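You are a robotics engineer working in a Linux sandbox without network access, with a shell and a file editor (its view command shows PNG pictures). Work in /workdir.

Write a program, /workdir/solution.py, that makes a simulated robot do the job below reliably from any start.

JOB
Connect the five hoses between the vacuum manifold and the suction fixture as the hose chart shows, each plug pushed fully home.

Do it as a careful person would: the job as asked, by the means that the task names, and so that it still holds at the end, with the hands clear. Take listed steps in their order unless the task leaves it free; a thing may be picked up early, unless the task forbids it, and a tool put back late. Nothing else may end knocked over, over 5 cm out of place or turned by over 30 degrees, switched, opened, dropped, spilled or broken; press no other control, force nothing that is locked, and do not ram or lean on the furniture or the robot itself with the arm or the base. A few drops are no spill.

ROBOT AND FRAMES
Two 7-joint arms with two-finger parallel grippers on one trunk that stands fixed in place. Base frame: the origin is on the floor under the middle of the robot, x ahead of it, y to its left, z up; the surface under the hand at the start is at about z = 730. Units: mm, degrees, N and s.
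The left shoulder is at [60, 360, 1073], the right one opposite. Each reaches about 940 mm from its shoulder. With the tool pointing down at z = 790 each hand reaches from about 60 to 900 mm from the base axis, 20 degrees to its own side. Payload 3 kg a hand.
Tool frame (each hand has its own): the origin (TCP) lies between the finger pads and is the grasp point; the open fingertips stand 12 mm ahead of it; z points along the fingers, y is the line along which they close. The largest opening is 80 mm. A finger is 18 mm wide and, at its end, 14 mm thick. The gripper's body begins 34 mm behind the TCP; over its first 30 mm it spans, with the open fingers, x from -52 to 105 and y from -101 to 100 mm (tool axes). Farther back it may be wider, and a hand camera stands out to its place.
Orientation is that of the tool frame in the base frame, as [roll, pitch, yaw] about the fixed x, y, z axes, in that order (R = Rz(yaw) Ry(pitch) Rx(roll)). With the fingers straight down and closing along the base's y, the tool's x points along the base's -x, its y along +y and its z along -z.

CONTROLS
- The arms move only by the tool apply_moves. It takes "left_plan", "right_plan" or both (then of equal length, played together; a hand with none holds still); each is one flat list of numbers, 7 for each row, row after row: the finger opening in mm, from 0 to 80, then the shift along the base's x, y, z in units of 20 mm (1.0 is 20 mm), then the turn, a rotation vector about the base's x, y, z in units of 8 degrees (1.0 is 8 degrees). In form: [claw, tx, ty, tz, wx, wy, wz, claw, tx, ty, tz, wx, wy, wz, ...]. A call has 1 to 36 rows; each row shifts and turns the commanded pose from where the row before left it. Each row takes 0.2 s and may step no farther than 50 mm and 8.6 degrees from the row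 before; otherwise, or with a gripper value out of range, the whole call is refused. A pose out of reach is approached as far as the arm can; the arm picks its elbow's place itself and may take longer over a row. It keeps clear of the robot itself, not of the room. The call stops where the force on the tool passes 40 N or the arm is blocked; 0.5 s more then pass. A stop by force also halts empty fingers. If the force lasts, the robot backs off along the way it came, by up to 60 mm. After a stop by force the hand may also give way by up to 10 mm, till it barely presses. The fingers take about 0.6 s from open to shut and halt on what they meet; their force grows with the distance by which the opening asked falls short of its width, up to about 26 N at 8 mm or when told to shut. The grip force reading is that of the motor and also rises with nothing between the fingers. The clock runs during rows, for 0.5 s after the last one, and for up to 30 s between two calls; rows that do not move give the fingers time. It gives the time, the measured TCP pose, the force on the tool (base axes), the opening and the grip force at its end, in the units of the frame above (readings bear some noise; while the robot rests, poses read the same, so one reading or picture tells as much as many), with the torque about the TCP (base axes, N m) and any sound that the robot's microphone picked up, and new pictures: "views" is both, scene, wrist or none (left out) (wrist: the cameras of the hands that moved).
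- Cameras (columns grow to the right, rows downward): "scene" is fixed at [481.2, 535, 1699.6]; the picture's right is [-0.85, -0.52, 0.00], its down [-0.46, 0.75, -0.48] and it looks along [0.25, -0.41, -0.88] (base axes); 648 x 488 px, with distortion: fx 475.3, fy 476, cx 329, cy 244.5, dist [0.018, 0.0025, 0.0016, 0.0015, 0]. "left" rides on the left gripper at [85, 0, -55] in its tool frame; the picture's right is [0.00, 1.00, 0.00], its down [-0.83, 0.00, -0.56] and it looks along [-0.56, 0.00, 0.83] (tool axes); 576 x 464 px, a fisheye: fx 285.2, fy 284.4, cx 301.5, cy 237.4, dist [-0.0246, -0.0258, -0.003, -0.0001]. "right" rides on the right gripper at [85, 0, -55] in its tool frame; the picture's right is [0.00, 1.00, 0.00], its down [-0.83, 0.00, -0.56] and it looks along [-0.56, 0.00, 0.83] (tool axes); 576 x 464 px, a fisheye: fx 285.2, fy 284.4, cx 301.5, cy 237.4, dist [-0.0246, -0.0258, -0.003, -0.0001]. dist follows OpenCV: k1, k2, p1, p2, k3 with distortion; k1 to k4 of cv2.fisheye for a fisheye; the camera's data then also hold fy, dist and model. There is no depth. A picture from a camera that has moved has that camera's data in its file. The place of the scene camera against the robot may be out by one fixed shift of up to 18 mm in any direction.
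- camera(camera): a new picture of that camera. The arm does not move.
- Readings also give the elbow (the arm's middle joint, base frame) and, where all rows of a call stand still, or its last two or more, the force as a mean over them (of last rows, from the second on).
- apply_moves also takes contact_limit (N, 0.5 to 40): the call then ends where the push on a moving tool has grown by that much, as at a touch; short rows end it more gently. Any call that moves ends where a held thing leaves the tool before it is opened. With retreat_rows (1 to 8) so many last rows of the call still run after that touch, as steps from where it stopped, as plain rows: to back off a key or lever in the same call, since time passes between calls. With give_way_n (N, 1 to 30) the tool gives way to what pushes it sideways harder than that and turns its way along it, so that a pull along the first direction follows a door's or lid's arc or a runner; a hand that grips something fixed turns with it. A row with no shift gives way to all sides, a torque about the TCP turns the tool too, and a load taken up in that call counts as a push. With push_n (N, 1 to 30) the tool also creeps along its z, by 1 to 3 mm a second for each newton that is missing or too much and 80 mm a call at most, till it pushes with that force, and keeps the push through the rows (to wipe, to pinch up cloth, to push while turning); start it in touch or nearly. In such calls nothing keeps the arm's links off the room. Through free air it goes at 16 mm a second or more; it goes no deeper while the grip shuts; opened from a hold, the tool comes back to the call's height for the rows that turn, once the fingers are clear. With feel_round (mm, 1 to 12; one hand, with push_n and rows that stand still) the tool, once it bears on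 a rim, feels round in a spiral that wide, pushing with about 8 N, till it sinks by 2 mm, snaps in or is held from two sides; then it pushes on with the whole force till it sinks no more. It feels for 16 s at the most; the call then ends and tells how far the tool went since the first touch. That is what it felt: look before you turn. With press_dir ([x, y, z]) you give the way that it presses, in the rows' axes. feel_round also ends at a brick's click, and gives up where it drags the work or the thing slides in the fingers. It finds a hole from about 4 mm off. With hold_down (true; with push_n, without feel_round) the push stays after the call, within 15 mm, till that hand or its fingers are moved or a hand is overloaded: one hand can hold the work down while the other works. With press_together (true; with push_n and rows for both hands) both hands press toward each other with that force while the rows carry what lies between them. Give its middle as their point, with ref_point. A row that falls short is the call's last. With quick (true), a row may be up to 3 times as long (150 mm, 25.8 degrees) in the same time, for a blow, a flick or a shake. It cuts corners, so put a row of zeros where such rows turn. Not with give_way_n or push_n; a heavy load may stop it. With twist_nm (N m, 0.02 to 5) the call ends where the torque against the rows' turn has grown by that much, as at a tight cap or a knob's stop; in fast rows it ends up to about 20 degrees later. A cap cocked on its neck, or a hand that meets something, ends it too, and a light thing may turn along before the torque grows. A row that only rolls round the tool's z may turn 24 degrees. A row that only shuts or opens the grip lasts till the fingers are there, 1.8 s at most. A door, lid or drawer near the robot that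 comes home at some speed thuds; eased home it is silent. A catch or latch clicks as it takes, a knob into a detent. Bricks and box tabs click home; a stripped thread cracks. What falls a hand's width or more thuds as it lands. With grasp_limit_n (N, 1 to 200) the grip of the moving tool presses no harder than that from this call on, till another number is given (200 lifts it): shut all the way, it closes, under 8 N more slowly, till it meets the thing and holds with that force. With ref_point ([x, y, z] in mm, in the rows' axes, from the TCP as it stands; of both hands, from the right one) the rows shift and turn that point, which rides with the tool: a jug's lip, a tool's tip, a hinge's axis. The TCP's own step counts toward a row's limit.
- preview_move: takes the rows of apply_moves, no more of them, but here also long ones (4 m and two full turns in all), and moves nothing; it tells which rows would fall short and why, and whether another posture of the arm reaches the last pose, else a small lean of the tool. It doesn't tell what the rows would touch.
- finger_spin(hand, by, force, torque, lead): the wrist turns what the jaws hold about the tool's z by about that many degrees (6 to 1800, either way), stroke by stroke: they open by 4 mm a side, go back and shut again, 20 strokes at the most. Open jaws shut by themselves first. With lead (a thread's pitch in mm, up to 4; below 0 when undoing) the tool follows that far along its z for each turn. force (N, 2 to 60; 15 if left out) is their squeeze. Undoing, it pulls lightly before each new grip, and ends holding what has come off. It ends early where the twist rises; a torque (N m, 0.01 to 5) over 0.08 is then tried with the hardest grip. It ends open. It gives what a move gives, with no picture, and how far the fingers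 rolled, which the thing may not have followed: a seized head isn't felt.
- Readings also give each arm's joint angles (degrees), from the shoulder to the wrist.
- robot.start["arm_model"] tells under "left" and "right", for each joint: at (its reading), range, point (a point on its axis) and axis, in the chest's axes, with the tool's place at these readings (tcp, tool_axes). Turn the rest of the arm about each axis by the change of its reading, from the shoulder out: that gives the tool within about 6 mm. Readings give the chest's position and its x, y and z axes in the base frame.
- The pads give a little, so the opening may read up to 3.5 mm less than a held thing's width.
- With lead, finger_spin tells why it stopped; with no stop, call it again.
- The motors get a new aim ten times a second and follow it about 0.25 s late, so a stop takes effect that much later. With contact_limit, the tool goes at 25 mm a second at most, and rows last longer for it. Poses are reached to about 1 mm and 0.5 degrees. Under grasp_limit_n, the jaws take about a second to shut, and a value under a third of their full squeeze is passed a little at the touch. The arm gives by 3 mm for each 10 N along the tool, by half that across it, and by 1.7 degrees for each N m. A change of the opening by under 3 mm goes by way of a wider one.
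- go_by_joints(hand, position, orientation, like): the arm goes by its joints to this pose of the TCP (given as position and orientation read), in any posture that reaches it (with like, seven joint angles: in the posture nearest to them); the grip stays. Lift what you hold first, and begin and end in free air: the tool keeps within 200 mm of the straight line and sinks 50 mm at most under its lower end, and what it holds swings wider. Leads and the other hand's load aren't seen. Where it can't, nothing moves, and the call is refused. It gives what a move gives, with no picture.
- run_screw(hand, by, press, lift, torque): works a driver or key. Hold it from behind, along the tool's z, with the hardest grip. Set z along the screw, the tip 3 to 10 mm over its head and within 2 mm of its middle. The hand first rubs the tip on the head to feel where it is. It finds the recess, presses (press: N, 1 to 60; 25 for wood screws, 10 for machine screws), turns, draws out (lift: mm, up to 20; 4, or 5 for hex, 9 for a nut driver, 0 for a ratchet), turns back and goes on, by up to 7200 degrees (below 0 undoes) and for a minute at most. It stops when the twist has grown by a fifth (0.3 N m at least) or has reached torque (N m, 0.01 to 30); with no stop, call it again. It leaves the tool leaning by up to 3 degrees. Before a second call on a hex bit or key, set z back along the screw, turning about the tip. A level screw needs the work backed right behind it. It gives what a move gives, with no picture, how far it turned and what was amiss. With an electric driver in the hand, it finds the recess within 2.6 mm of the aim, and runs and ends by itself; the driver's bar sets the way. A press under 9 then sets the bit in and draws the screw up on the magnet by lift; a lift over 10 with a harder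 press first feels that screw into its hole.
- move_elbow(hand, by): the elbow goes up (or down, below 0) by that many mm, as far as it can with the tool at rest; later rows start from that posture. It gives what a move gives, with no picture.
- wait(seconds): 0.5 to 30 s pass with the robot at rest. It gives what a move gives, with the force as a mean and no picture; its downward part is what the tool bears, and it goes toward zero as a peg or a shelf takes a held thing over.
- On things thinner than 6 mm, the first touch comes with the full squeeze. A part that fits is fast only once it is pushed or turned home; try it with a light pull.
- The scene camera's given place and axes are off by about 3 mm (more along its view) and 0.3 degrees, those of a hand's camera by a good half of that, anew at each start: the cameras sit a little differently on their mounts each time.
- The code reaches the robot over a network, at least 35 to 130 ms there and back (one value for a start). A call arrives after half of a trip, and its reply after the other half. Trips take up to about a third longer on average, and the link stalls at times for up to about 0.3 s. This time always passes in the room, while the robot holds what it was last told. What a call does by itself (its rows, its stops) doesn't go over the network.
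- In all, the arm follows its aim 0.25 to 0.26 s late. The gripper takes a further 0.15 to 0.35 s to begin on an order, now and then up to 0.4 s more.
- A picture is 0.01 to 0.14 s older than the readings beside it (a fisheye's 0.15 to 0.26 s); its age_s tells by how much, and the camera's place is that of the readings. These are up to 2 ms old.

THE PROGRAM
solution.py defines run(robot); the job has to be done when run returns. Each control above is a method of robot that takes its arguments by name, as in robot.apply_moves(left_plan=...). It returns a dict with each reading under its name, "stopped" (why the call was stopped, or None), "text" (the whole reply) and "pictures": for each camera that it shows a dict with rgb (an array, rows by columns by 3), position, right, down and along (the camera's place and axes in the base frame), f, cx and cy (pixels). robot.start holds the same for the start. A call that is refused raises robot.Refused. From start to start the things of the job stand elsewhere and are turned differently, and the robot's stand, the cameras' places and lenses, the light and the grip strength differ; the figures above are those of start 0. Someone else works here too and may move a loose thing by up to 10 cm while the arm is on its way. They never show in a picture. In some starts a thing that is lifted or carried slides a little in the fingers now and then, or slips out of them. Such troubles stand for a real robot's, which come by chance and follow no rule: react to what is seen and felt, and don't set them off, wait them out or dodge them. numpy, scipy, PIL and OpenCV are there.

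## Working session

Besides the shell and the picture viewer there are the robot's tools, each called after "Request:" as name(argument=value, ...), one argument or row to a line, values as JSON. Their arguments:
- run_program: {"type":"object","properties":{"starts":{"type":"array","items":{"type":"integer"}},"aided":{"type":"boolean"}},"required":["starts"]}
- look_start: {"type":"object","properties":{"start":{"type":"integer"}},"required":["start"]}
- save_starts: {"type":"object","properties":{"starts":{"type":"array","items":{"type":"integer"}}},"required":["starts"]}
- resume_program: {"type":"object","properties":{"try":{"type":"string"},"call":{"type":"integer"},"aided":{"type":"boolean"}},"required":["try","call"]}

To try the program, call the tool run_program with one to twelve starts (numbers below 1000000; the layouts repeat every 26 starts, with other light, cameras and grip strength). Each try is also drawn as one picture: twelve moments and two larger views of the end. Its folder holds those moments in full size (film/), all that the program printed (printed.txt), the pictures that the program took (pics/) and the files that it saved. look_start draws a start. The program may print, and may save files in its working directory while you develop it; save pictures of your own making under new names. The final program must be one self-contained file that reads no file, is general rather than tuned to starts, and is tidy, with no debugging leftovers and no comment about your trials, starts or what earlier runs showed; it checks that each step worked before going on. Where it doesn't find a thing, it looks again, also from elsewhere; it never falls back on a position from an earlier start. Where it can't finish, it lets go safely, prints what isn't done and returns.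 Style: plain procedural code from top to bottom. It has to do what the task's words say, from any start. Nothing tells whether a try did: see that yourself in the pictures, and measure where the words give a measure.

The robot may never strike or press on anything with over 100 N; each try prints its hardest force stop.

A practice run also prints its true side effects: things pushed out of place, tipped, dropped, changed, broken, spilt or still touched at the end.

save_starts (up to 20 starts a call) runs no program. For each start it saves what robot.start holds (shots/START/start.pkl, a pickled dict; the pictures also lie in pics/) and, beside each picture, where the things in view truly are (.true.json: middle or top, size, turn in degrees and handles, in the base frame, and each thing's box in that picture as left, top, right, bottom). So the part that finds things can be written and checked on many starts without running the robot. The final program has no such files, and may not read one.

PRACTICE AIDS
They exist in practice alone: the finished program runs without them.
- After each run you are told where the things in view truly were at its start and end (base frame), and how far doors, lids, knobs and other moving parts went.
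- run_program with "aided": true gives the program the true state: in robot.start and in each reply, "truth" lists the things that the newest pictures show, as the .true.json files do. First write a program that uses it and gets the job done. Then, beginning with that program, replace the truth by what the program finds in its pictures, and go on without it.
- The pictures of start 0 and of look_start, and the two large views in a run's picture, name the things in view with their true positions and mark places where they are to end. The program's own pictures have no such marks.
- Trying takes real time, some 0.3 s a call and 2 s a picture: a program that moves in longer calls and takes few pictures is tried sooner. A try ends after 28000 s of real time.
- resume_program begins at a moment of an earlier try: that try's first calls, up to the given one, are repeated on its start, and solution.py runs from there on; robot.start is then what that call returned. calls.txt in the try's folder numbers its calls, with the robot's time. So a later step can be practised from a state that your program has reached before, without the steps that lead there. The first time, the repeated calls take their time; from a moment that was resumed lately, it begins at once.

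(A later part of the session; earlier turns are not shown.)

```bash
cd /workdir && cat src/a_base.py src/f_plan.py
```

```text
"""Connect five hoses between the manifold and the fixture as the wall chart shows.

The hand cameras measure the ten ports, read the chart and map the hoses on the table. Each hose is then taken up
by both plugs, which are pushed home one after the other. A hose whose plugs cannot be gripped where they lie is
first laid in a free place. After every step the table is mapped anew and the plugs in the ports are checked.

Units are mm, degrees and N; places are in the base frame. "left" and "right" name the hands and also the port
blocks that they serve: the manifold on the left, the fixture on the right.
"""
from functools import lru_cache, reduce
from itertools import product

import cv2
import numpy as np
from scipy import ndimage
from scipy.optimize import least_squares, linear_sum_assignment
from scipy.spatial.transform import Rotation
from scipy.stats import theilslopes

HANDS = ("left", "right")
SIDE = {"left": 1, "right": -1}
OTHER = {"left": "right", "right": "left"}
UP = np.array([0.0, 0.0, 1.0])
TABLE_GUESS, WRIST_LENGTH = 730.0, 210.0
SHOULDER = {hand: np.array([60.0, SIDE[hand] * 360.0, 1073.0]) for hand in HANDS}

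# Sizes of the parts. Along a plug, 0 is the middle of its coloured sleeve and the tip is ahead.
PORT_PITCH, PORT_HEIGHT, RING_RADIUS = 45.0, 40.0, 11.0
BLOCK_HALF, BLOCK_TOP = 115.0, 80.0
SLEEVE_RADIUS, SLEEVE_HALF, TIP_END, BARB_END = 8.0, 14.0, 30.0, -22.0
HOSE_RADIUS, HOSE_LENGTH = 3.0, 490.0
SPAN = HOSE_LENGTH - 2 * BARB_END    # from sleeve to sleeve

# A plug is carried with the fingers leaning toward its tip, holding it a little behind the sleeve's middle.
GRIP_TILT, GRIP_BEHIND, GRIP_OPENING = 18.0, 5.0, 22.0
SLEEVE_WIDTHS = (12.0, 17.5)    # openings at which the fingers hold a sleeve
ON_TABLE, OVER_HOSE = 1.6, 7.0    # heights of fingertips that just clear the table, and a hose on it
HANDS_APART, TRAVEL_HEIGHT, CARRY_HEIGHT = 320.0, 180.0, 75.0
HOME_GAP = 1.3    # a sleeve that stands farther off the face is not home
NEAR_PLUG = 120.0    # up to this far along its hose, a grip still steers the plug
ONE_MOVE = 120.0    # the planner's cost of having to shift a hose once more
MAX_STEPS = 70

# Boxes (depth behind the face, way to the left, height) that hold each block and what stands behind it.
FURNITURE = {"left": [((0, -115, 0), (300, 115, 80)),       # manifold and supply pipe
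                      ((12, -135, 0), (45, 135, 6)),        # its feet
                      ((12, 38, 0), (300, 92, 152))],       # gauge
             "right": [((0, -115, 0), (300, 115, 80)),      # port block of the fixture
                       ((8, -135, 0), (300, 135, 12)),      # base plate
                       ((45, -90, 0), (300, 90, 160)),      # workpiece, its near side
                       ((75, -125, 0), (300, 125, 160))]}   # workpiece and suction cups

# How far to its side, from the gap between the blocks, each hand meets a wall or the machine next to the table.
WALL = {"left": 675.0, "right": 600.0}

# Boxes of the hand in its tool frame, without the fingers.
HAND = [((-20, -101, -105), (20, 101, -34)),    # body
        ((-53, -30, -82), (-33, 30, -44)),      # connector
        ((20, -28, -85), (95, 28, -49)),        # camera
        ((95, -28, -85), (107, 28, -58)),
        ((-50, -50, -180), (50, 50, -105))]     # wrist

# Colours as log(red/green) and log(blue/green), taken relative to the wood of the table.
COLOURS = ("red", "yellow", "green", "blue", "white")
CHROMA = {"red": (0.78, 0.16), "yellow": (-0.02, -0.85), "green": (-0.78, -0.25),
          "blue": (-0.44, 0.74), "white": (-0.17, 0.21), "brass": (0.2, -0.75)}

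arms = {}     # per hand: commanded pose, last reading, correction of the camera mount
bench = {}    # table height, port blocks and chart, as measured
seated = {}   # per (side, colour) of a plug in its port: the gap at which it was seen to be home, else None
missed = []   # (hand, colour, place) of the grips that did not work


# ---------------------------------------------------------------- geometry and cameras

def heading(yaw):
    """Level unit vector(s) at the given yaw."""
    a = np.radians(yaw)
    return np.stack([np.cos(a), np.sin(a), np.zeros_like(a)], -1)


def yaw_of(vector):
    return np.degrees(np.arctan2(vector[..., 1], vector[..., 0]))


def wrap(angle):
    """The same angle between -180 and 180."""
    return (angle + 180.0) % 360.0 - 180.0


def unit(vector):
    return vector / (np.linalg.norm(vector, axis=-1, keepdims=True) + 1e-12)


def level_distance(first, second):
    return np.linalg.norm((first - second)[..., :2], axis=-1)


def tool_axes(yaw, tilt):
    """Tool orientation with the fingers leaning by tilt toward yaw and the camera behind them."""
    return Rotation.from_euler("yz", [-tilt, yaw], degrees=True).as_matrix() @ np.diag([-1.0, 1.0, -1.0])


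def bench_point(distance, sideways, height):
    """The place so far in front of the port faces, left of the gap between the blocks and over the table."""
    return bench["origin"] - distance * heading(bench["yaw"]) + sideways * heading(bench["yaw"] + 90.0) + height * UP


def on_bench(points):
    """The reverse of bench_point."""
    offset = np.asarray(points) - bench["origin"]
    return -offset @ heading(bench["yaw"]), offset @ heading(bench["yaw"] + 90.0), offset[..., 2]


def remount(picture, mount):
    """The picture with its camera shifted and turned by the mount's error."""
    axes = np.array([picture["right"], picture["down"], picture["along"]], float)
    turned = Rotation.from_rotvec(mount[3:], degrees=True).as_matrix() @ axes
    return dict(picture, eye=np.asarray(picture["position"], float) + mount[:3] @ axes, axes=turned)


def project(view, points):
    """Pixels of points in a fisheye view."""
    q = (np.asarray(points) - view["eye"]) @ view["axes"].T
    k = view["dist"]
    r = np.hypot(q[..., 0], q[..., 1]) + 1e-9
    t = np.minimum(np.arctan2(r, q[..., 2]), 1.4)
    t2 = t * t
    scale = t * (1 + t2 * (k[0] + t2 * (k[1] + t2 * (k[2] + t2 * k[3])))) / r
    return np.stack([view["f"] * q[..., 0] * scale + view["cx"], view["fy"] * q[..., 1] * scale + view["cy"]], -1)


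def rays(view, pixels):
    """Unit directions of pixels in a fisheye view."""
    pixels = np.asarray(pixels, float)
    x, y = (pixels[..., 0] - view["cx"]) / view["f"], (pixels[..., 1] - view["cy"]) / view["fy"]
    k = view["dist"]
    r = np.hypot(x, y) + 1e-12
    t = r
    for _ in range(12):
        t2 = t * t
        t = np.minimum(r / (1 + t2 * (k[0] + t2 * (k[1] + t2 * (k[2] + t2 * k[3])))), 1.4)
    return np.stack([np.sin(t) * x / r, np.sin(t) * y / r, np.cos(t)], -1) @ view["axes"]


def in_clear_view(view, pixels):
    """Whether pixels lie inside the lens circle and short of the hand's own fingers."""
    x, y = (pixels[..., 0] - view["cx"]) / view["f"], (pixels[..., 1] - view["cy"]) / view["fy"]
    return (np.hypot(x, y) < 0.93) & (y < 0.23) & (pixels[..., 1] > 1)


def sample(image, pixels):
    """Values of an image at a two-dimensional array of pixels."""
    pixels = pixels.astype(np.float32)
    return cv2.remap(image, pixels[..., 0], pixels[..., 1], cv2.INTER_LINEAR, borderMode=cv2.BORDER_REPLICATE)


def enlarged(coarse, factor, shape):
    """A layer that was worked out at every factor-th point, for all points."""
    v, u = np.indices(shape, np.float32) / factor
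    return sample(coarse.astype(np.float32), np.stack([u, v], -1))


def plane_grid(origin, across, down, columns, rows):
    """Points of a plane, as rows by columns by 3."""
    return origin + np.asarray(columns)[None, :, None] * across + np.asarray(rows)[:, None, None] * down


def wood_colour(view):
    """Colour of the table in a view: the median of what lies ahead of the robot."""
    points = plane_grid(TABLE_GUESS * UP, heading(0.0), heading(90.0), np.arange(300, 750, 6), np.arange(-500, 600, 6))
    pixels = project(view, points)
    return np.median(sample(view["rgb"], pixels)[in_clear_view(view, pixels)], 0) + 1.0


def tints(rgb, wood):
    """log(red/green), log(blue/green) and log(green) of colours, relative to the wood."""
    level = np.log(rgb.astype(np.float32) / wood.astype(np.float32) + 0.02)
    return np.stack([level[..., 0] - level[..., 1], level[..., 2] - level[..., 1], level[..., 1]], -1)


def colour_shares(shade):
    """For each hose colour and for brass, how much of it (0 to 1) each pixel shows."""
    shares = {}
    for name, chroma in CHROMA.items():
        size = float(np.hypot(*chroma))
        along = (shade[..., 0] * chroma[0] + shade[..., 1] * chroma[1]) / size
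        beside = np.abs(shade[..., 0] * chroma[1] - shade[..., 1] * chroma[0]) / size
        purity = np.clip((0.75 * along + 0.06 - beside) / (0.3 * np.abs(along) + 0.03), 0, 1)
        shares[name] = np.clip((along / size - 0.15) / 0.6, 0, 1) * purity
    shares["white"] *= 1 - np.clip(2.5 * cv2.dilate(shares["blue"] - 0.45, np.ones((5, 5), np.uint8)), 0, 1)
    shares["white"] *= np.clip(5.0 * shade[..., 2] + 2.8, 0, 1)
    shares["blue"] *= 1 - shares["white"] * (shade[..., 2] > -0.15)
    return shares


def look(robot, hand):
    """A new picture from the hand's camera, with its corrected place and its colours."""
    arm = arms[hand]
    view = remount(robot.camera(camera=hand)["pictures"][hand], arm["mount"])
    if arm["wood"] is None:
        arm["wood"] = wood_colour(view)
    return dict(view, wood=arm["wood"], tints=tints(view["rgb"], arm["wood"]))


# ---------------------------------------------------------------- motion

def measured_pose(hand, reply):
    """The hand's position and axes in a reply."""
    return (np.array(reply[hand + "_position"], float),
            Rotation.from_euler("xyz", reply[hand + "_orientation"], degrees=True).as_matrix())


def take_reading(hand, reply, resume):
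    """Keep a reply; where the hand did not get to its aim, go on from where it is."""
    arm = arms[hand]
    arm["reply"] = reply
    arm["at"], arm["at_axes"] = measured_pose(hand, reply)
    if resume:
        arm["aim"], arm["axes"] = arm["at"], arm["at_axes"]
        across = arm["axes"][:, 1]
        arm["yaw"] += wrap(yaw_of(across) - 90.0 - arm["yaw"])
        arm["tilt"] = np.degrees(np.arctan2(arm["axes"][:, 2] @ heading(arm["yaw"]), -arm["axes"][2, 2]))


def rows_to(arm, position, yaw, tilt, count):
    """So many equal rows that take the arm's commanded pose to the given one."""
    rows = []
    for share in np.arange(1, count + 1) / count:
        axes = tool_axes(arm["yaw"] + share * (yaw - arm["yaw"]), arm["tilt"] + share * (tilt - arm["tilt"]))
        turn = Rotation.from_matrix(axes @ arm["axes"].T).as_rotvec(degrees=True)
        turn *= min(1.0, 8.5 / (np.linalg.norm(turn) + 1e-9))
        rows.append([arm["opening"], *((position - arm["aim"]) / count / 20.0), *(turn / 8.0)])
        arm["axes"] = Rotation.from_rotvec(turn, degrees=True).as_matrix() @ arm["axes"]
    arm.update(aim=np.array(position, float), yaw=float(yaw), tilt=float(tilt))
    return rows


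def move_hands(robot, paths, step=40.0, settle=0, **options):
    """Take the hands, in step, through their (position, yaw, tilt) poses. True if they got to the last.

    After two or more settling rows, later moves count from the measured pose, which takes out the arm's error.
    """
    rows = {hand: [] for hand in paths}
    for poses in zip(*paths.values()):
        needed = [max(np.linalg.norm(position - arms[hand]["aim"]) / step,
                      np.hypot(yaw - arms[hand]["yaw"], tilt - arms[hand]["tilt"]) / 7.5)
                  for hand, (position, yaw, tilt) in zip(paths, poses)]
        for hand, pose in zip(paths, poses):
            rows[hand] += rows_to(arms[hand], *pose, int(max(needed)) + 1)
    for hand in paths:
        rows[hand] += [[arms[hand]["opening"], 0, 0, 0, 0, 0, 0]] * settle
    for first in range(0, max(map(len, rows.values())), 36):
        plans = {hand + "_plan": np.ravel(rows[hand][first:first + 36]).tolist() for hand in paths}
        reply = robot.apply_moves(**plans, **options)
        if reply["stopped"]:
            break
    misses = [np.linalg.norm(measured_pose(hand, reply)[0] - arms[hand]["aim"]) for hand in paths]
    arrived = not reply["stopped"] and max(misses) < 8.0
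    for hand in paths:
        take_reading(hand, reply, settle >= 2 or not arrived)
    return arrived


def move(robot, hand, path, **options):
    """move_hands for one hand."""
    return move_hands(robot, {hand: path}, **options)


def by_joints(robot, hand, place, yaw, tilt, posture):
    """Take a hand through free air by its joints, into about that posture. False if that is refused."""
    orientation = Rotation.from_matrix(tool_axes(yaw, tilt)).as_euler("xyz", degrees=True)
    try:
        reply = robot.go_by_joints(hand=hand, position=place.tolist(), orientation=orientation.tolist(),
                                   like=[float(angle) for angle in posture])
    except robot.Refused:
        return False
    arms[hand].update(aim=place, yaw=yaw)
    take_reading(hand, reply, True)
    return not reply["stopped"]


def swing(robot, hand, place, yaw, tilt):
    """Take a hand to a pose with the elbow up; straight moves let the elbow wander, in time against the walls.

    A shoulder that has wound round is first unwound with the upper arm upright, where nothing swings out.
    """
    turn, _, twist = arms[hand]["reply"][hand + "_joint angles"][:3]
    upright = SHOULDER[hand] + 532.0 * heading(-SIDE[hand] * 12.0) - 44.0 * UP
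    for first in (turn, 12.0) if abs(twist) > 55.0 else ():
        if not by_joints(robot, hand, upright, 0.0, 0.0, [first, 0, 12 - first, 125, 0, 55, 12]):
            return False
    bearing = yaw_of(place - SHOULDER[hand])
    posture = [-SIDE[hand] * bearing, 15, 0, 130, 0, 45, SIDE[hand] * (yaw - bearing)]
    return by_joints(robot, hand, place, yaw, tilt, posture)


def shift(robot, hand, by, **options):
    """Move the hand by a vector without turning it."""
    arm = arms[hand]
    return move(robot, hand, [(arm["aim"] + by, arm["yaw"], arm["tilt"])], **options)


def set_opening(robot, hand, opening):
    """Open or shut the fingers."""
    arms[hand]["opening"] = opening
    move(robot, hand, [], settle=1)


def wake_arms(robot):
    """Take over the arms where they stand. The fingers shut with the first move, out of the cameras' way."""
    for hand in HANDS:
        arms[hand] = dict(yaw=0.0, opening=0.0, mount=np.zeros(6), wood=None)
        take_reading(hand, robot.start, True)

# ---------------------------------------------------------------- choosing grips
# A grip names the hand, its place, yaw, tilt and opening, the widths at which the shut fingers hold the right
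# thing, and the length along the hose from the middle of the sleeve.

def crowded(table, layer, place, yaw, along, inner, outer):
    """Whether a layer shows anything to the left or right of a place, between these distances."""
    across = np.arange(inner, outer + 0.1, 1.5)
    points = strip(place, yaw, np.arange(along[0], along[1] + 0.1, 2.0), np.r_[across, -across])
< truncated lines 324-397 >
..."yaw"], GRIP_OPENING,
                                  widths=(11.0, SLEEVE_WIDTHS[1]), length=behind, shared=False)
            if grips:
                return grips
    return []


def lifting_grip(table, plug, hands, side):
    """The best grip with which one of these hands can begin to take the plug to its port without coiling the hose."""
    pinches = [grip for grip in pinch_grips(table, plug) if abs(wrap(grip["yaw"] - plug["yaw"])) < 1.0]
    for hand in hands:
        for grip in [firm_grip(table, plug, hand, side)] + pinches:
            if grip and grip["hand"] == hand and SIDE[side] * grip["yaw"] > -60.0:
                return grip
    return None


def straddles(table, colour, spot, yaw, length):
    """Grips on a hose at a spot where the fingers have room. A shared one takes in a loose hose beside it."""
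    stances = ((0.0, 20.0), (4.0, 28.0), (-4.0, 28.0), (9.0, 38.0), (-9.0, 38.0))
    for (aside, opening), askew in product(stances, (0.0, 15.0, -15.0)):
        place = at_height(spot + aside * heading(yaw + 90.0), max(tool_height(0.0), height_of(spot) - 2.0))
        around, half = (place, yaw + askew, (-11, 11)), opening / 2
        if crowded(table, "anything", *around, half - 1.0, half + 15.0) or crowded(table, "bulky", *around, 0.0, half):
            continue
        shared = any(crowded(table, other, *around, 0.0, half) for other in COLOURS if other != colour)
        grips = upright_grips(table, colour, place, yaw + askew, opening,
                              widths=(2.5, 14.0), length=length, shared=shared, spot=spot)
        if grips:
            return grips
    return []


def hose_grips(table, end):
    """Grips along this end's part of a hose, 30 mm apart where they hold it alone."""
    line, grips, last = end["line"], [], -np.inf
    for i in range(4, 30 if end["anchor"] is None else 36):
        yaw = yaw_of(line[i - 2] - line[i + 2])
        visible = lookup(table, end["colour"], strip(line[i], yaw, [-8, 0, 8], [-2, 0, 2])).max(1).min() > 0.5
        if visible and i >= last + 3:
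            found = straddles(table, end["colour"], line[i - 1:i + 2].mean(0), yaw, 10.0 * i)[:2]
            grips += found
            if found and not found[0]["shared"]:
                last = i
    return grips


# ---------------------------------------------------------------- choosing where to lay a hose
# A plan is a cost and a list of moves. A move is (end, grip, goal, yaw): where that grip is to be laid down.

def too_near(points):
    """By how much plugs at these points are too near the blocks for the hand."""
    distance, sideways, _ = on_bench(points)
    return np.clip(np.minimum(135.0 - distance, 360.0 - np.abs(sideways)), 0.0, None)


def under_loop(colour, points):
    """How deep these points lie in the area that this hose covers once it is connected."""
    left, right = (on_bench(port_of(side, colour))[1] for side in HANDS)
    distance, sideways, _ = on_bench(points)
    across = np.abs(2 * sideways - left - right) / (left - right + 110.0)
    return 250.0 * np.clip(1 - np.cbrt((np.maximum(distance, 0.0) / 250.0) ** 3 + across ** 3), 0.0, None)


def near_edge(points):
    """How far these points reach into the table's margin."""
    distance, sideways, _ = on_bench(points)
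    return np.clip(np.maximum(distance - 385.0, np.maximum(-460.0 - sideways, sideways - 500.0)), 0.0, None)


def distances_from(taken):
    """For each cell the distance from the nearest one that is taken."""
    return cv2.distanceTransform(1 - taken.astype(np.uint8), cv2.DIST_L2, 3)


def mark_room(table, colour):
    """Add to a plan the distance from the nearest plug, and from the nearest thing, that is no part of this hose."""
    taken = ((table["anything"] > 0.45) | (table["seen"] < 0.5)).astype(np.uint8)
    taken[cv2.dilate(table[colour], disc(7)) > 0.4] = 0
    plugs = np.zeros_like(taken)
    for plug in sum(table["plugs"].values(), []):
        if plug["colour"] == colour:
            draw_plug(taken, table, plug, 0, 20)
        else:
            draw_plug(plugs, table, plug, 1, 16)
    table["to_plug"], table["to_anything"] = distances_from(plugs), distances_from(taken | plugs)


def mark_waiting(table, hoses, colour, waiting):
    """Add to a plan what this hose is to stay off: the hoses that wait to be handled, and the connected loops.

    The last of those that wait is the next to be connected. Loops that come later count for less.
    """
    taken = np.zeros(table["seen"].shape, bool)
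    for other in set(waiting) - {colour} - set(hoses[colour]["under"]):
        taken |= table[other] > 0.6
    table["to_waiting"] = distances_from(taken)
    table["loops"] = dict.fromkeys(hoses if colour != waiting[-1] else [], 0.4)
    table["loops"].update(dict.fromkeys(connected_colours() | {waiting[-1]}, 1.2))
    table["loops"].pop(colour, None)


def room_for_plug(table, layer, places, yaws):
    """The least value of a distance layer along plugs at these places."""
    return lookup(table, layer, strip(places, yaws, [-20.0, -7.0, 6.0, 19.0], [0.0])).min((-2, -1))


def dragged(end, grip, goals):
    """For each goal of the grip, the points of the hose and the yaw of its plug when it has been laid down there.

    Held near a plug, the hose swings like a rod about its far end. Held in the middle, it bows and its ends lag.
    """
    held, length, anchored = grip["place"], grip["length"], end["anchor"] is not None
    far = at_height(end["anchor"] if anchored else end["line"][-1], height_of(held))
    ways = []
    for tip, reach in ((at_height(end["place"], height_of(held)), length), (far, SPAN - length)):
        axis = unit(tip - held)
        aside = goals - held - np.outer((goals - held) @ axis, axis)
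        way = tip - goals + aside * np.interp(reach, [150, 190, 260, 340, 420], [1.0, 0.5, 0.38, 0.12, -0.1])
        extent = np.clip(np.linalg.norm(way, axis=1, keepdims=True), level_distance(tip, held), reach)
        ways.append(unit(way) * extent / max(reach, 1.0))
    if anchored:
        ways[1] = (far - goals) / (SPAN - length)
    if length <= NEAR_PLUG:
        chord = yaw_of(-ways[1])
        ways[0] = heading(chord + anchored * 0.5 * wrap(chord - bench["yaw"] - 180.0))
    along = (10.0 * np.arange(len(end["line"])) - length)[:, None]
    after = goals[:, None] + np.maximum(-along, 0.0) * ways[0][:, None] + np.maximum(along, 0.0) * ways[1][:, None]
    return after, yaw_of(ways[0])


def chance(amount, full):
    """Grows from 0 to 1 as the amount goes from nothing to full."""
    return np.clip(amount / full, 0.0, 1.0)


def fault(amount, slope):
    """The cost of a fault: that of one more move once it is clearly there, and more as it grows."""
    return ONE_MOVE * chance(amount, 15.0) + slope * np.maximum(amount, 0.0)


def plug_costs(table, end, places, yaws, doubt):
    """How bad it is for a plug to lie at these places, give or take the doubt."""
    side, inward = end["side"], places + doubt * unit(bench_point(-100.0, 0.0, 0.0) - places)
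    yaws = wrap(yaws - SIDE[side] * 90.0) + SIDE[side] * 90.0
    hemmed = chance(too_near(places), 60.0)
    crowding = chance(30.0 + doubt - room_for_plug(table, "to_anything", places, yaws), 15.0 + doubt)
    jostling = chance(28.0 + doubt - room_for_plug(table, "to_plug", places, yaws), 2.0 * doubt)
    stuck = (end["grip"] is None) * chance(55.0 - level_distance(places, end["place"]), 30.0)
    looped = reduce(np.maximum, [weight * fault(under_loop(colour, inward), 0.8)
                                 for colour, weight in table["loops"].items()], 0.0)
    return (ONE_MOVE * (2.0 * hemmed + 0.4 * crowding + np.maximum(jostling, stuck)) + fault(too_near(inward), 2.5)
            + looped + fault(strain(side, places, yaws - SIDE[side] * 10.0, GRIP_TILT, doubt / 2), 1.0))


def landing_costs(table, hoses, end, after, plug_yaws, doubt):
    """How bad it is for a hose to come to lie along each of these lines, which begin at this end."""
    hose, line = hoses[end["colour"]], end["line"]
    costs = (plug_costs(table, end, after[:, 0], plug_yaws, doubt)
             + 6.0 * near_edge(after[:, ::4]).max(1) + too_near(after[:, ::4]).mean(1)
             + 0.8 * ONE_MOVE * chance(14.0 - lookup(table, "to_waiting", after).min(1), 8.0)
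             + 0.3 * ONE_MOVE * chance(20.0 - lookup(table, "to_plug", after[:, ::2]).min(1), 10.0))
    for far_end in [other for other in hose["ends"] if other is not end]:
        apart = SIDE[end["side"]] * (on_bench(after[:, 0])[1] - on_bench(after[:, -1])[1])
        costs += plug_costs(table, far_end, after[:, -1], yaw_of(after[:, -1] - after[:, -3]), doubt)
        costs += fault(HANDS_APART + 30.0 - apart, 1.0)
    for colour, place in hose["under"].items():    # a hose on top goes along, perhaps toward the table's edge
        i = level_distance(line, place).argmin()
        outward = 1.5 * np.maximum(on_bench(after[:, i])[0] - on_bench(line[i])[0], 0.0)
        outermost = on_bench(hoses[colour]["ends"][0]["line"])[0].max()
        costs += 0.7 * level_distance(after[:, i], line[i]) + 4.0 * np.clip(outermost + outward - 440.0, 0.0, outward)
    return costs


def grip_cost(grip):
    """How much worse a grip is than a handy one on the sleeve."""
    on_hose = grip["length"] > SLEEVE_HALF
    return 0.3 * min(grip["length"], 150.0) + 20.0 * on_hose + 150.0 * grip["shared"] + grip["awkward"]


def cheapest(costs, moves, tries):
    """The best plan that the arms can carry out, or None. Each move comes with one goal and yaw for each cost.

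    The more often a hose has been tried, the farther it has to go.
    """
    farthest = np.max([level_distance(goals, grip["place"]) for _, grip, goals, _ in moves], 0)
    costs[farthest < min(25.0 + 10.0 * tries, 80.0)] = np.inf
    for _, grip, goals, yaws in moves:
        costs[strain(grip["hand"], goals, yaws, 0.0, 3.0) > 0] = np.inf
    for i in np.argsort(costs)[:min(np.isfinite(costs).sum(), 200)]:
        if all(clearance(goals[i], yaws[i], 0.0, 30.0) > 8.0 for _, _, goals, yaws in moves):
            return (costs[i] + np.mean([grip_cost(grip) for _, grip, _, _ in moves]),
                    [(end, grip, goals[i], yaws[i]) for end, grip, goals, yaws in moves])
    return None


def turned_to(grip, plug_yaws):
    """The yaws of the hand that point the held plug toward these yaws. Turned the other way, a hose would kink."""
    return grip["yaw"] + np.clip(wrap(plug_yaws - grip["tipward"]), -90.0, 90.0)


def level_grid(middle, ahead, aside):
    """A list of places, so far ahead of the middle and so far to its left."""
    return plane_grid(middle, heading(0.0), heading(90.0), ahead, aside).reshape(-1, 3)


def plan_drag(table, hoses, end, grip):
    """The best plan for moving a hose with one hand at this grip."""
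    held, near = grip["place"], grip["length"] <= NEAR_PLUG
    steps = np.arange(-240.0, 241.0, 12.0) * (1.0 if near else 1.2)
    goals = level_grid(held, steps, steps)
    after, plug_yaws = dragged(end, grip, goals)
    travelled = level_distance(goals, held)
    pushed = sum(np.maximum(level_distance(held, tip) - level_distance(goals, tip), 0.0)
                 for tip in end["line"][[-1] if near else [0, -1]])
    costs = (0.2 * travelled + travelled ** 2 / 600.0 + 3.0 * pushed
             + landing_costs(table, hoses, end, after, plug_yaws, 14.0 if near else 30.0))
    if end["anchor"] is not None:
        costs[level_distance(goals, end["anchor"]) > SPAN - grip["length"] - 70.0] = np.inf
    yaws = turned_to(grip, plug_yaws) if near else np.full(len(goals), grip["yaw"])
    return cheapest(costs, [(end, grip, goals, yaws)], hoses[end["colour"]]["tries"])


def plan_lift(table, hoses, ends, grips):
    """The best plan for lifting a hose near both plugs and laying it down straight."""
    left, right = (grip["place"] for grip in grips)
    free_length = SPAN - sum(grip["length"] + 18.0 * (grip["length"] > SLEEVE_HALF) for grip in grips)
    apart = max(level_distance(left, right), free_length - 14.0)
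    steps, slants = np.arange(-250.0, 251.0, 10.0), np.arange(-24.0, 24.1, 6.0)
    middles = level_grid((left + right) / 2, steps[::2], steps)
    middles, slants = np.tile(middles, (len(slants), 1)), np.repeat(slants, len(middles))
    yaws = bench["yaw"] + 90.0 + slants
    goals = [middles + SIDE[hand] * apart / 2 * heading(yaws) for hand in HANDS]
    along = np.linspace(grips[0]["length"], -apart - grips[1]["length"], len(ends[0]["line"]))
    after = goals[0][:, None] + along[:, None] * heading(yaws)[:, None]
    costs = (0.15 * (level_distance(goals[0], left) + level_distance(goals[1], right)) + 0.5 * np.abs(slants)
             + landing_costs(table, hoses, ends[0], after, yaws, 8.0))
    moves = [(end, grip, places, turned_to(grip, yaws + about))
             for end, grip, places, about in zip(ends, grips, goals, (0.0, 180.0))]
    return cheapest(costs, moves, hoses[ends[0]["colour"]]["tries"])


def plan_shift(table, hoses, colour, waiting):
    """The best plan for bringing a hose to a better place with one hand or with both, or None."""
    mark_room(table, colour)
    mark_waiting(table, hoses, colour, waiting)
    ends, plans, pair = hoses[colour]["ends"], [], []
    for end in ends:
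        grips = hose_grips(table, end) + (pinch_grips(table, end["plug"])[:2] if end["plug"] else [])
        plans += [plan_drag(table, hoses, end, grip) for grip in grips]
        near = [grip for grip in grips
                if grip["hand"] == end["side"] and grip["length"] <= NEAR_PLUG and not grip["shared"]]
        pair += sorted(near, key=grip_cost)[:1]
    if len(pair) == 2 and on_bench(pair[0]["place"])[1] - on_bench(pair[1]["place"])[1] > HANDS_APART:
        plans.append(plan_lift(table, hoses, ends, pair))
    return min(filter(None, plans), key=lambda plan: plan[0], default=None)


def regrip_goal(table, end, grip):
    """The nearest place and yaw at which a pinched plug can be gripped firmly, with the far end left alone; or None."""
    mark_room(table, end["colour"])
    steps, held, far = np.arange(-120.0, 121.0, 6.0), grip["place"], end["line"][-1]
    goals = np.tile(level_grid(held, steps, steps), (2, 1))
    turns = np.repeat([0.0, -SIDE[end["side"]] * 20.0], len(steps) ** 2)
    yaws = grip["yaw"] + wrap(yaw_of(goals - far) - yaw_of(held - far)) + turns
    room = room_for_plug(table, "to_anything", goals, yaws)
    stretch = level_distance(goals, far) - level_distance(held, far)
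    costs = (level_distance(goals, held) + np.abs(turns) + 4.0 * np.abs(stretch)
             + 4.0 * np.maximum(40.0 - room, 0.0) + 5.0 * near_edge(goals))
    costs[(room < 28.0) | (stretch > 10.0) | (strain(grip["hand"], goals, yaws, GRIP_TILT) > 0)] = np.inf
    for i in np.argsort(costs)[:min(np.isfinite(costs).sum(), 300)]:
        if clearance(at_height(goals[i], tool_height(GRIP_TILT)), yaws[i], GRIP_TILT) > 8.0:
            return goals[i], yaws[i]
    return None
```

```bash
cd /workdir && cat src/g_act.py src/h_main.py
```

```text
# ---------------------------------------------------------------- handling

def let_go(robot, hand):
    """Open the fingers, draw them out and rise, opening them wider on the way so that no hose stays caught."""
    set_opening(robot, hand, max(arms[hand]["opening"], 25.0))
    shift(robot, hand, -32.0 * arms[hand]["axes"][:, 2], step=17.0)
    arms[hand]["opening"] = 50.0
    shift(robot, hand, max(TRAVEL_HEIGHT - height_of(arms[hand]["aim"]), 0.0) * UP)


def lower(robot, hand, place, yaw, tilt):
    """Bring the hand down to a pose, the last of the way slowly and no farther than a light touch."""
    move(robot, hand, [(place + 26.0 * UP, yaw, tilt)], step=25.0, settle=2)
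    if move(robot, hand, [(place + 4.0 * UP, yaw, tilt)], step=3.0, settle=2, contact_limit=6.0):
        move(robot, hand, [(place, yaw, tilt)], step=1.5, contact_limit=6.0)


def shut_on(robot, hand, widths):
    """Shut the fingers. True if they stop between these widths."""
    set_opening(robot, hand, 0.0)
    return holding(hand, widths)


def take(robot, grip):
    """Lower the fingers round the thing and shut them. True if they hold something of its width."""
    hand, place, pose = grip["hand"], grip["place"], (grip["yaw"], grip["tilt"])
    arms[hand]["opening"] = grip["opening"]
    if move(robot, hand, [(at_height(place, 140.0), *pose)]):
        lower(robot, hand, place, *pose)
        if arms[hand]["at"][2] < place[2] + 3.0 and shut_on(robot, hand, grip["widths"]):
            return True
    let_go(robot, hand)
    return False


def carry(robot, goals, height, **options):
    """Lift what the hands hold and take it over their (place, yaw) goals, turning only away from the blocks.

    True if they got there and still hold it. A hand that has lost its hold rises out of the way.
    """
    def away(place):
        distance, sideways, _ = on_bench(place)
        return bench_point(max(distance, 115.0), sideways, height)

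    paths = {}
    for hand, (goal, yaw) in goals.items():
        start, start_yaw, tilt = arms[hand]["aim"], arms[hand]["yaw"], arms[hand]["tilt"]
        paths[hand] = [(at_height(start, height), start_yaw, tilt), (away(start), start_yaw, tilt),
                       (away(goal), yaw, tilt), (at_height(goal, height), yaw, tilt)]
    arrived = move_hands(robot, paths, step=25.0, **options)
    empty = [hand for hand in goals if not holding(hand)]
    for hand in empty:
        let_go(robot, hand)
    return arrived and not empty


def set_down(robot, hands):
    """Lay down what these hands still hold, where it is, and let go."""
    hands = [hand for hand in hands if holding(hand)]
    for hand in hands:
        arm = arms[hand]
        lower(robot, hand, at_height(arm["aim"], tool_height(arm["tilt"], OVER_HOSE + 0.5)), arm["yaw"], arm["tilt"])
    for hand in hands:
        let_go(robot, hand)


def aimed_anew(views, end, grip):
    """The grip, set right by the close views; None if it is no longer to be had."""
    colour, grips = end["colour"], []
    if grip["length"] < SLEEVE_HALF:
        plug = locate_plug(views, end["plug"])
        if plug:
            grips = pinch_grips(near_table(views, plug["place"]), plug)
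    else:
        found = locate_hose(views, colour, grip["spot"], grip["yaw"])
        if found:
            spot, yaw = found
            table = near_table(views, spot)
            for along in (0.0, 8.0, -8.0, 16.0, -16.0):
                grips += straddles(table, colour, spot + along * heading(yaw), yaw, grip["length"])
    grips = [new for new in grips if new["hand"] == grip["hand"] and abs(new["yaw"] - grip["yaw"]) < 45.0]
    return min(grips, key=lambda new: new["shared"], default=None)


def shift_hose(robot, moves):
    """Take a hose by one or two grips and lay it down at their goals. With plugs seated, a light tug ends the move."""
    goals, height = {}, 0.0
    for end, planned, goal, yaw in moves:
        hand = planned["hand"]
        make_room(robot, hand, [planned["place"], goal])
        views = close_look(robot, planned)
        grip = views and aimed_anew(views, end, planned)
        if not grip or not take(robot, grip):
            missed.append((hand, end["colour"], planned["place"]))
            for other in goals:
                let_go(robot, other)
            return
        shift(robot, hand, 3.0 * UP)
        goals[hand] = (goal, yaw)
        needed = 30.0 + 25.0 * len(moves) + 0.33 * min(grip["length"], 200.0)
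        height = max(height, needed, height_of(grip["place"]) + 30.0)
    if not carry(robot, goals, height, **({"contact_limit": 5.0} if seated else {})):
        missed.extend((planned["hand"], end["colour"], planned["place"]) for end, planned, _, _ in moves)
    set_down(robot, goals)


def regrip(robot, grip, goal, yaw):
    """Take a pinched plug to a free place and grip it firmly there, between half-open fingers. True if that worked."""
    hand = grip["hand"]
    if not carry(robot, {hand: (goal, yaw)}, max(50.0, height_of(grip["place"]) + 30.0)):
        set_down(robot, [hand])
        return False
    lower(robot, hand, at_height(goal, tool_height(0.0, OVER_HOSE)), yaw, 0.0)
    set_opening(robot, hand, 2 * SLEEVE_RADIUS + 3.5)
    place = at_height(goal + (grip["length"] - GRIP_BEHIND) * heading(yaw), tool_height(GRIP_TILT))
    move(robot, hand, [(place + 5.0 * UP, yaw, GRIP_TILT)], settle=2)
    move(robot, hand, [(place, yaw, GRIP_TILT)], step=2.0, contact_limit=6.0)
    if arms[hand]["at"][2] < place[2] + 2.5 and shut_on(robot, hand, SLEEVE_WIDTHS):
        return True
    let_go(robot, hand)
    return False


def pick_up(robot, table, end):
    """Get the plug firmly between the fingers while it lies level on the table. True if that worked."""
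    hand = end["grip"]["hand"]
    make_room(robot, hand, [end["place"], end["port"]])
    views = close_look(robot, end["grip"])
    plug = views and locate_plug(views, end["plug"])
    grip = plug and lifting_grip(near_table(views, plug["place"]), plug, [hand], end["side"])
    if not grip:
        return False
    if grip["tilt"] == GRIP_TILT:
        return take(robot, grip)
    goal = regrip_goal(table, end, grip)
    if not goal or not take(robot, grip):
        return False
    return regrip(robot, grip, *goal)


def push(robot, hand, side, **options):
    """Push the held plug at the block. Gives whether it sank in, and whether it snapped."""
    plan = {hand + "_plan": [0.0] * 7 * 5}
    reply = robot.apply_moves(**plan, push_n=15.0, press_dir=heading(bench[side]["yaw"]).tolist(), **options)
    take_reading(hand, reply, True)
    return "sank" in str(reply["stopped"]), "snap" in str(reply.get("heard", ""))


def push_again(robot, hand, side, colour, gap):
    """Grip a plug afresh where it stands in its port, which lets it come level, and push it to the bottom."""
    yaw = bench[side]["yaw"]
    place = port_of(side, colour) - (SLEEVE_HALF + GRIP_BEHIND + gap) * heading(yaw)
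    place += (tool_height(GRIP_TILT) - SLEEVE_RADIUS) * UP
    set_opening(robot, hand, GRIP_OPENING + 2.0)
    if np.linalg.norm(arms[hand]["aim"] - place) > 20.0:
        make_room(robot, hand, [place])
        travel(robot, {hand: (place + 60.0 * UP, yaw, GRIP_TILT)})
        lower(robot, hand, place, yaw, GRIP_TILT)
    else:
        move(robot, hand, [(place, yaw, GRIP_TILT)], step=3.0, contact_limit=6.0)
    if shut_on(robot, hand, SLEEVE_WIDTHS):
        if gap > 2.5:
            push(robot, hand, side, feel_round=1.0)
        push(robot, hand, side)


def plug_in(robot, hand, end):
    """Push the held plug into its port and let go of it there. False if it did not go in."""
    arm, side, yaw = arms[hand], end["side"], bench[end["side"]]["yaw"]
    ahead = heading(yaw)
    touch = end["port"] - (TIP_END + GRIP_BEHIND) * ahead + arm["over_axis"] * UP
    make_room(robot, hand, [touch])
    if not carry(robot, {hand: (touch - 20.0 * ahead, yaw)}, CARRY_HEIGHT):
        return False
    for radius in (4.0, 7.0):
        move(robot, hand, [(touch - 20.0 * ahead, yaw, GRIP_TILT)], step=12.0, settle=3)
        move(robot, hand, [(touch - 5.0 * ahead, yaw, GRIP_TILT)], step=4.0, contact_limit=5.0)
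        if not holding(hand, SLEEVE_WIDTHS):
            break
        sank, snapped = push(robot, hand, side, feel_round=radius)
        depth = (arm["at"] - touch) @ ahead
        if snapped or (sank and depth > 5.0):
            if snapped and depth < 20.0:    # any deeper, the plug has slid back and the fingers bear on the face
                push(robot, hand, side)
            else:
                push_again(robot, hand, side, end["colour"], 5.0)
            let_go(robot, hand)
            seated[side, end["colour"]] = None
            return True
        shift(robot, hand, -(depth + 20.0) * ahead, step=8.0)
    if not holding(hand):
        let_go(robot, hand)
    return False


def put_back(robot, taken):
    """Lay the plugs that the hands still hold in front of the loops, with the hose slack."""
    goals = {}
    for hand, end in taken.items():
        if holding(hand):
            side, colour = end["side"], end["colour"]
            sideways = SIDE[side] * 250.0
            if (OTHER[side], colour) in seated:
                sideways = on_bench(port_of(OTHER[side], colour))[1] + SIDE[side] * 330.0
            goals[hand] = (bench_point(290.0, sideways, 0.0), bench["yaw"] + SIDE[side] * 75.0)
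    if goals:
        carry(robot, goals, CARRY_HEIGHT)
    set_down(robot, goals)


def connect(robot, table, ends):
    """Take up these ends of a hose, one in each hand, and plug them in."""
    taken = {}
    for end in sorted(ends, key=lambda end: end["grip"]["tilt"]):
        hand = end["grip"]["hand"]
        if not pick_up(robot, table, end):
            missed.append((hand, end["colour"], end["place"]))
            for other in taken:
                let_go(robot, other)
            return
        arms[hand]["over_axis"] = height_of(arms[hand]["at"]) - SLEEVE_RADIUS
        shift(robot, hand, 3.0 * UP)
        taken[hand] = end
    sideways = {hand: on_bench(end["port"])[1] for hand, end in taken.items()}
    if len(taken) == 2:
        sideways["right"] = min(sideways["right"], sideways["left"] - HANDS_APART)
    goals = {hand: (bench_point(115.0, sideways[hand], 0.0), bench["yaw"]) for hand in taken}
    going = carry(robot, goals, CARRY_HEIGHT)
    for hand in sorted(taken):
        going = going and holding(hand, SLEEVE_WIDTHS) and plug_in(robot, hand, taken[hand])
    put_back(robot, taken)

# ---------------------------------------------------------------- the job

def check_ports(robot):
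    """See which plugs are in their ports, and push home any that stand off or have crept out."""
    for pushes_left in (3, 2, 1, 0):
        before, gaps = dict(seated), port_gaps(robot)
        seated.clear()
        for key, gap in gaps.items():
            home_gap = gap if before.get(key) is None else before[key]
            seated[key] = home_gap if gap <= min(HOME_GAP, home_gap + 0.6) else None
        short = [key for key in seated if seated[key] is None]
        if not short or not pushes_left:
            return
        for side, colour in short:
            push_again(robot, side, side, colour, gaps[side, colour])
            let_go(robot, side)


def describe_hoses(table, ends, tries):
    """The loose hoses by colour, each with its ends, the grips that would connect them and what stands against that.

    A hose that has been shifted many times counts as ready with one plug to be had; the other is taken afterwards.
    """
    for end in ends:
        side, hands = end["side"], [end["side"]]
        if end["anchor"] is not None and within_reach(OTHER[side], end["port"], bench["yaw"], GRIP_TILT) is not None:
            hands.append(OTHER[side])
        end["grip"] = end["plug"] and lifting_grip(table, end["plug"], hands, side)
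    colours = [colour for colour in COLOURS if any(end["colour"] == colour for end in ends)]
    hoses = {}
    for colour in colours:
        own = [end for end in ends if end["colour"] == colour]
        cramped = len(own) == 2 and on_bench(own[0]["place"])[1] - on_bench(own[1]["place"])[1] < HANDS_APART
        grips = [end["grip"] for end in own]
        hoses[colour] = dict(
            ends=own,
            tries=tries[colour],
            cramped=cramped,
            unready=(cramped or not all(grips)) if tries[colour] < 9 else not any(grips),
            hemmed=any(too_near(end["place"]) > 10.0 and not end["grip"] for end in own),
            under={other: place for end in own for other, place in crossings(table, end, colours).items()},
            distance=on_bench(own[0]["line"])[0].mean())
    return hoses


def in_the_way(hose, colour):
    """Whether a hose would be hard to get at once that of this colour is connected. After many tries it is let be."""
    under = any(under_loop(colour, end["place"]) > 15.0 for end in hose["ends"])
    return (hose["hemmed"] and hose["tries"] < 12) or (under and hose["tries"] < 5)


def to_shift(hoses, colour):
    """The hoses that have to be shifted before this one is connected, from the top and the front of the pile."""
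    def depth(other):
        return 250.0 * len(hoses[other]["under"]) + 30.0 * hoses[other]["tries"] - hoses[other]["distance"]

    needed = [other for other, hose in hoses.items()
              if (hose["unready"] if other == colour else in_the_way(hose, colour))]
    on_top = [other for other, hose in hoses.items()
              if other not in needed and not hose["under"] and hose["tries"] < 3
              and any(other in hoses[low]["under"] for low in needed)]
    return sorted(needed + on_top, key=depth)


def trouble(hoses, colour):
    """How much has to be done before a hose can be connected, and how much lifting it would disturb."""
    hose, queue = hoses[colour], to_shift(hoses, colour)
    moves = (sum(1.0 + 0.7 * bool(hoses[other]["under"]) for other in queue)
             + 1.7 * len(set(hose["under"]) - set(queue))
             + 0.3 * max(hose["tries"] - 4, 0) - 3.0 * (len(hose["ends"]) == 1))
    return ONE_MOVE * moves + 0.3 * hose["distance"]


def next_step(table, hoses, anyhow):
    """What to do next: (colour, moves) to shift a hose, (colour, None) to connect it, or None.

    A poor shift is made only if nothing better is at hand. With anyhow, a hose is connected as far as that can be had.
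    """
    at_edge = [colour for colour, hose in hoses.items()
               if near_edge(hose["ends"][0]["line"]).max() > 60.0 and hose["tries"] < 12]
    order, poor = sorted(hoses, key=lambda colour: trouble(hoses, colour)), []
    for colour in order:
        queue = to_shift(hoses, colour)
        for other in at_edge + queue:
            plan = plan_shift(table, hoses, other, queue + [colour])
            if plan and (plan[0] < 2.5 * ONE_MOVE or hoses[other]["hemmed"] or other in at_edge):
                return other, plan[1]
            if plan:
                poor.append((plan[0] + trouble(hoses, colour), other, plan[1]))
        if not queue:
            return colour, None
    if poor:
        return min(poor, key=lambda option: option[0])[1:]
    grippable = [colour for colour in order if any(end["grip"] for end in hoses[colour]["ends"])]
    return (grippable[0], None) if anyhow and grippable else None


def connect_hoses(robot):
    """Look, do the next step and check it, till all plugs are seated or no view shows anything more to try."""
    tries, idle = dict.fromkeys(COLOURS, 0), 0
    for _ in range(MAX_STEPS):
        table, ends = survey(robot, idle)
        hoses = describe_hoses(table, ends, tries)
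        step = next_step(table, hoses, idle >= 2)
        if step is None:
            missed.clear()
            idle += 1
            if idle > 4:
                return
            continue
        (colour, moves), idle = step, 0
        tries[colour] += 1
        if moves:
            shift_hose(robot, moves)
        else:
            ends = [end for end in hoses[colour]["ends"] if end["grip"]]
            connect(robot, table, ends[:1] if hoses[colour]["cramped"] else ends)
        if seated or not moves:
            check_ports(robot)
        if len(seated) == 2 * len(COLOURS):
            return


def run(robot):
    wake_arms(robot)
    seated.clear()
    missed.clear()
    labels = measure_blocks(robot)
    if labels is None or not read_chart(robot, labels):
        print("Not done: no hose is connected, since the ports or the chart could not be read.")
        return
    try:
        connect_hoses(robot)
    except robot.Refused as refusal:
        print(f"Giving up, since a move was refused: {refusal}")
        for hand in HANDS:
            take_reading(hand, arms[hand]["reply"], True)
        set_down(robot, HANDS)
    travel(robot, {hand: survey_pose(hand) for hand in HANDS})
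    for colour, (side, name) in product(COLOURS, zip(HANDS, ("manifold", "fixture"))):
        if seated.get((side, colour)) is None:
            print(f"Not done: the {colour} hose is not fully connected to the {name}.")
```

```bash
cd /workdir && sed -n 1,90p src/f_plan.py
```

```text
# ---------------------------------------------------------------- choosing grips
# A grip names the hand, its place, yaw, tilt and opening, the widths at which the shut fingers hold the right
# thing, and the length along the hose from the middle of the sleeve.

def crowded(table, layer, place, yaw, along, inner, outer):
    """Whether a layer shows anything to the left or right of a place, between these distances."""
    across = np.arange(inner, outer + 0.1, 1.5)
    points = strip(place, yaw, np.arange(along[0], along[1] + 0.1, 2.0), np.r_[across, -across])
    return (lookup(table, layer, points) > 0.45).sum() > 2


def covered(table, plug, along):
    """Whether a hose of another colour lies over this stretch of a plug's sleeve."""
    points = strip(plug["place"], plug["yaw"], np.arange(along[0], along[1] + 0.1, 2.0), [-3.0, 0.0, 3.0])
    own = lookup(table, plug["colour"], points)
    return any((lookup(table, colour, points) > own + 0.3).sum() > 2 for colour in COLOURS)


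def connected_colours():
    return {colour for _, colour in seated}


def has_missed(hand, colour, place):
    """Whether this hand has already tried in vain to grip the hose about there."""
    return any(miss[:2] == (hand, colour) and level_distance(miss[2], place) < 22.0 for miss in missed)


def firm_grip(table, plug, hand, side):
    """The grip with which the hand can take a plug that lies flat and free straight to a port, or None.

    Where the wrist does not turn far enough, the fingers come askew and turn the plug as they shut.
    """
    place = at_height(plug["place"] - GRIP_BEHIND * heading(plug["yaw"]), tool_height(GRIP_TILT))
    raised = height_of(plug["place"]) > SLEEVE_RADIUS + 4.5
    if raised or covered(table, plug, (-12, 12)) or has_missed(hand, plug["colour"], place):
        return None
    for askew in (0.0, 10.0, 20.0, 33.0):
        yaw = within_reach(hand, place, plug["yaw"] - SIDE[side] * askew, GRIP_TILT)
        opening = GRIP_OPENING + 0.4 * askew
        if yaw is None or clearance(place, yaw, GRIP_TILT, opening) <= 4.0:
            continue
        under_fingers = crowded(table, "anything", place, yaw, (-9, 13), opening / 2 + 1.5, opening / 2 + 15.5)
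        between = askew > 0 and any(crowded(table, other, place, yaw, (-9, 13), 0.0, opening / 2)
                                    for other in COLOURS if other != plug["colour"])
        if not under_fingers and not between:
            return dict(hand=hand, place=place, yaw=yaw, tilt=GRIP_TILT, opening=opening,
                        widths=SLEEVE_WIDTHS, length=GRIP_BEHIND)
    return None


def upright_grips(table, colour, place, yaw, opening, **details):
    """The grips with which upright fingers can straddle a hose that runs toward its plug's tip at this yaw.

    They keep clear of the connected hoses. The handiest comes first.
    """
    if any(crowded(table, other, place, yaw, (-14, 14), 0.0, opening / 2 + 19.0)
           for other in connected_colours() - {colour}):
        return []
    grips = []
    for way in (yaw, yaw + 180.0):
        room = clearance(place, way, 0.0, opening)
        for hand in HANDS:
            reached = within_reach(hand, place, way, 0.0)
            if room > 4.0 and reached is not None and not has_missed(hand, colour, place):
                awkward = (0.2 * abs(reached) + 1.5 * strain(hand, place, reached, 0.0, 25.0)
                           - 0.3 * SIDE[hand] * np.clip(on_bench(place)[1], -150, 150) - min(room, 15.0))
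                grips.append(dict(details, hand=hand, place=place, yaw=reached, tilt=0.0, opening=opening,
                                  tipward=yaw, awkward=awkward))
    return sorted(grips, key=lambda grip: grip["awkward"])


def pinch_grips(table, plug):
    """Grips on the upper half of a sleeve, with the fingertips just above any hoses that lie beside it."""
    level = max(height_of(plug["place"]) - 2.0, SLEEVE_RADIUS)
    for behind in (0.0, 6.0, -6.0, 10.0):
        place = plug["place"] - behind * heading(plug["yaw"])
        beside = (place, plug["yaw"], (-10, 10), 12.0, GRIP_OPENING / 2 + 15.0)
        if (level < 20.0 and crowded(table, "bulky", *beside)) or covered(table, plug, (-behind - 6, -behind + 6)):
            continue
        for tips in [OVER_HOSE] if crowded(table, "anything", *beside) else [ON_TABLE, OVER_HOSE]:
            place = at_height(place, tool_height(0.0, max(tips, level - 3.5)))
            grips = upright_grips(table, plug["colour"], place, plug["yaw"], GRIP_OPENING,
                                  widths=(11.0, SLEEVE_WIDTHS[1]), length=behind, shared=False)
            if grips:
                return grips
    return []


def lifting_grip(table, plug, hands, side):
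```

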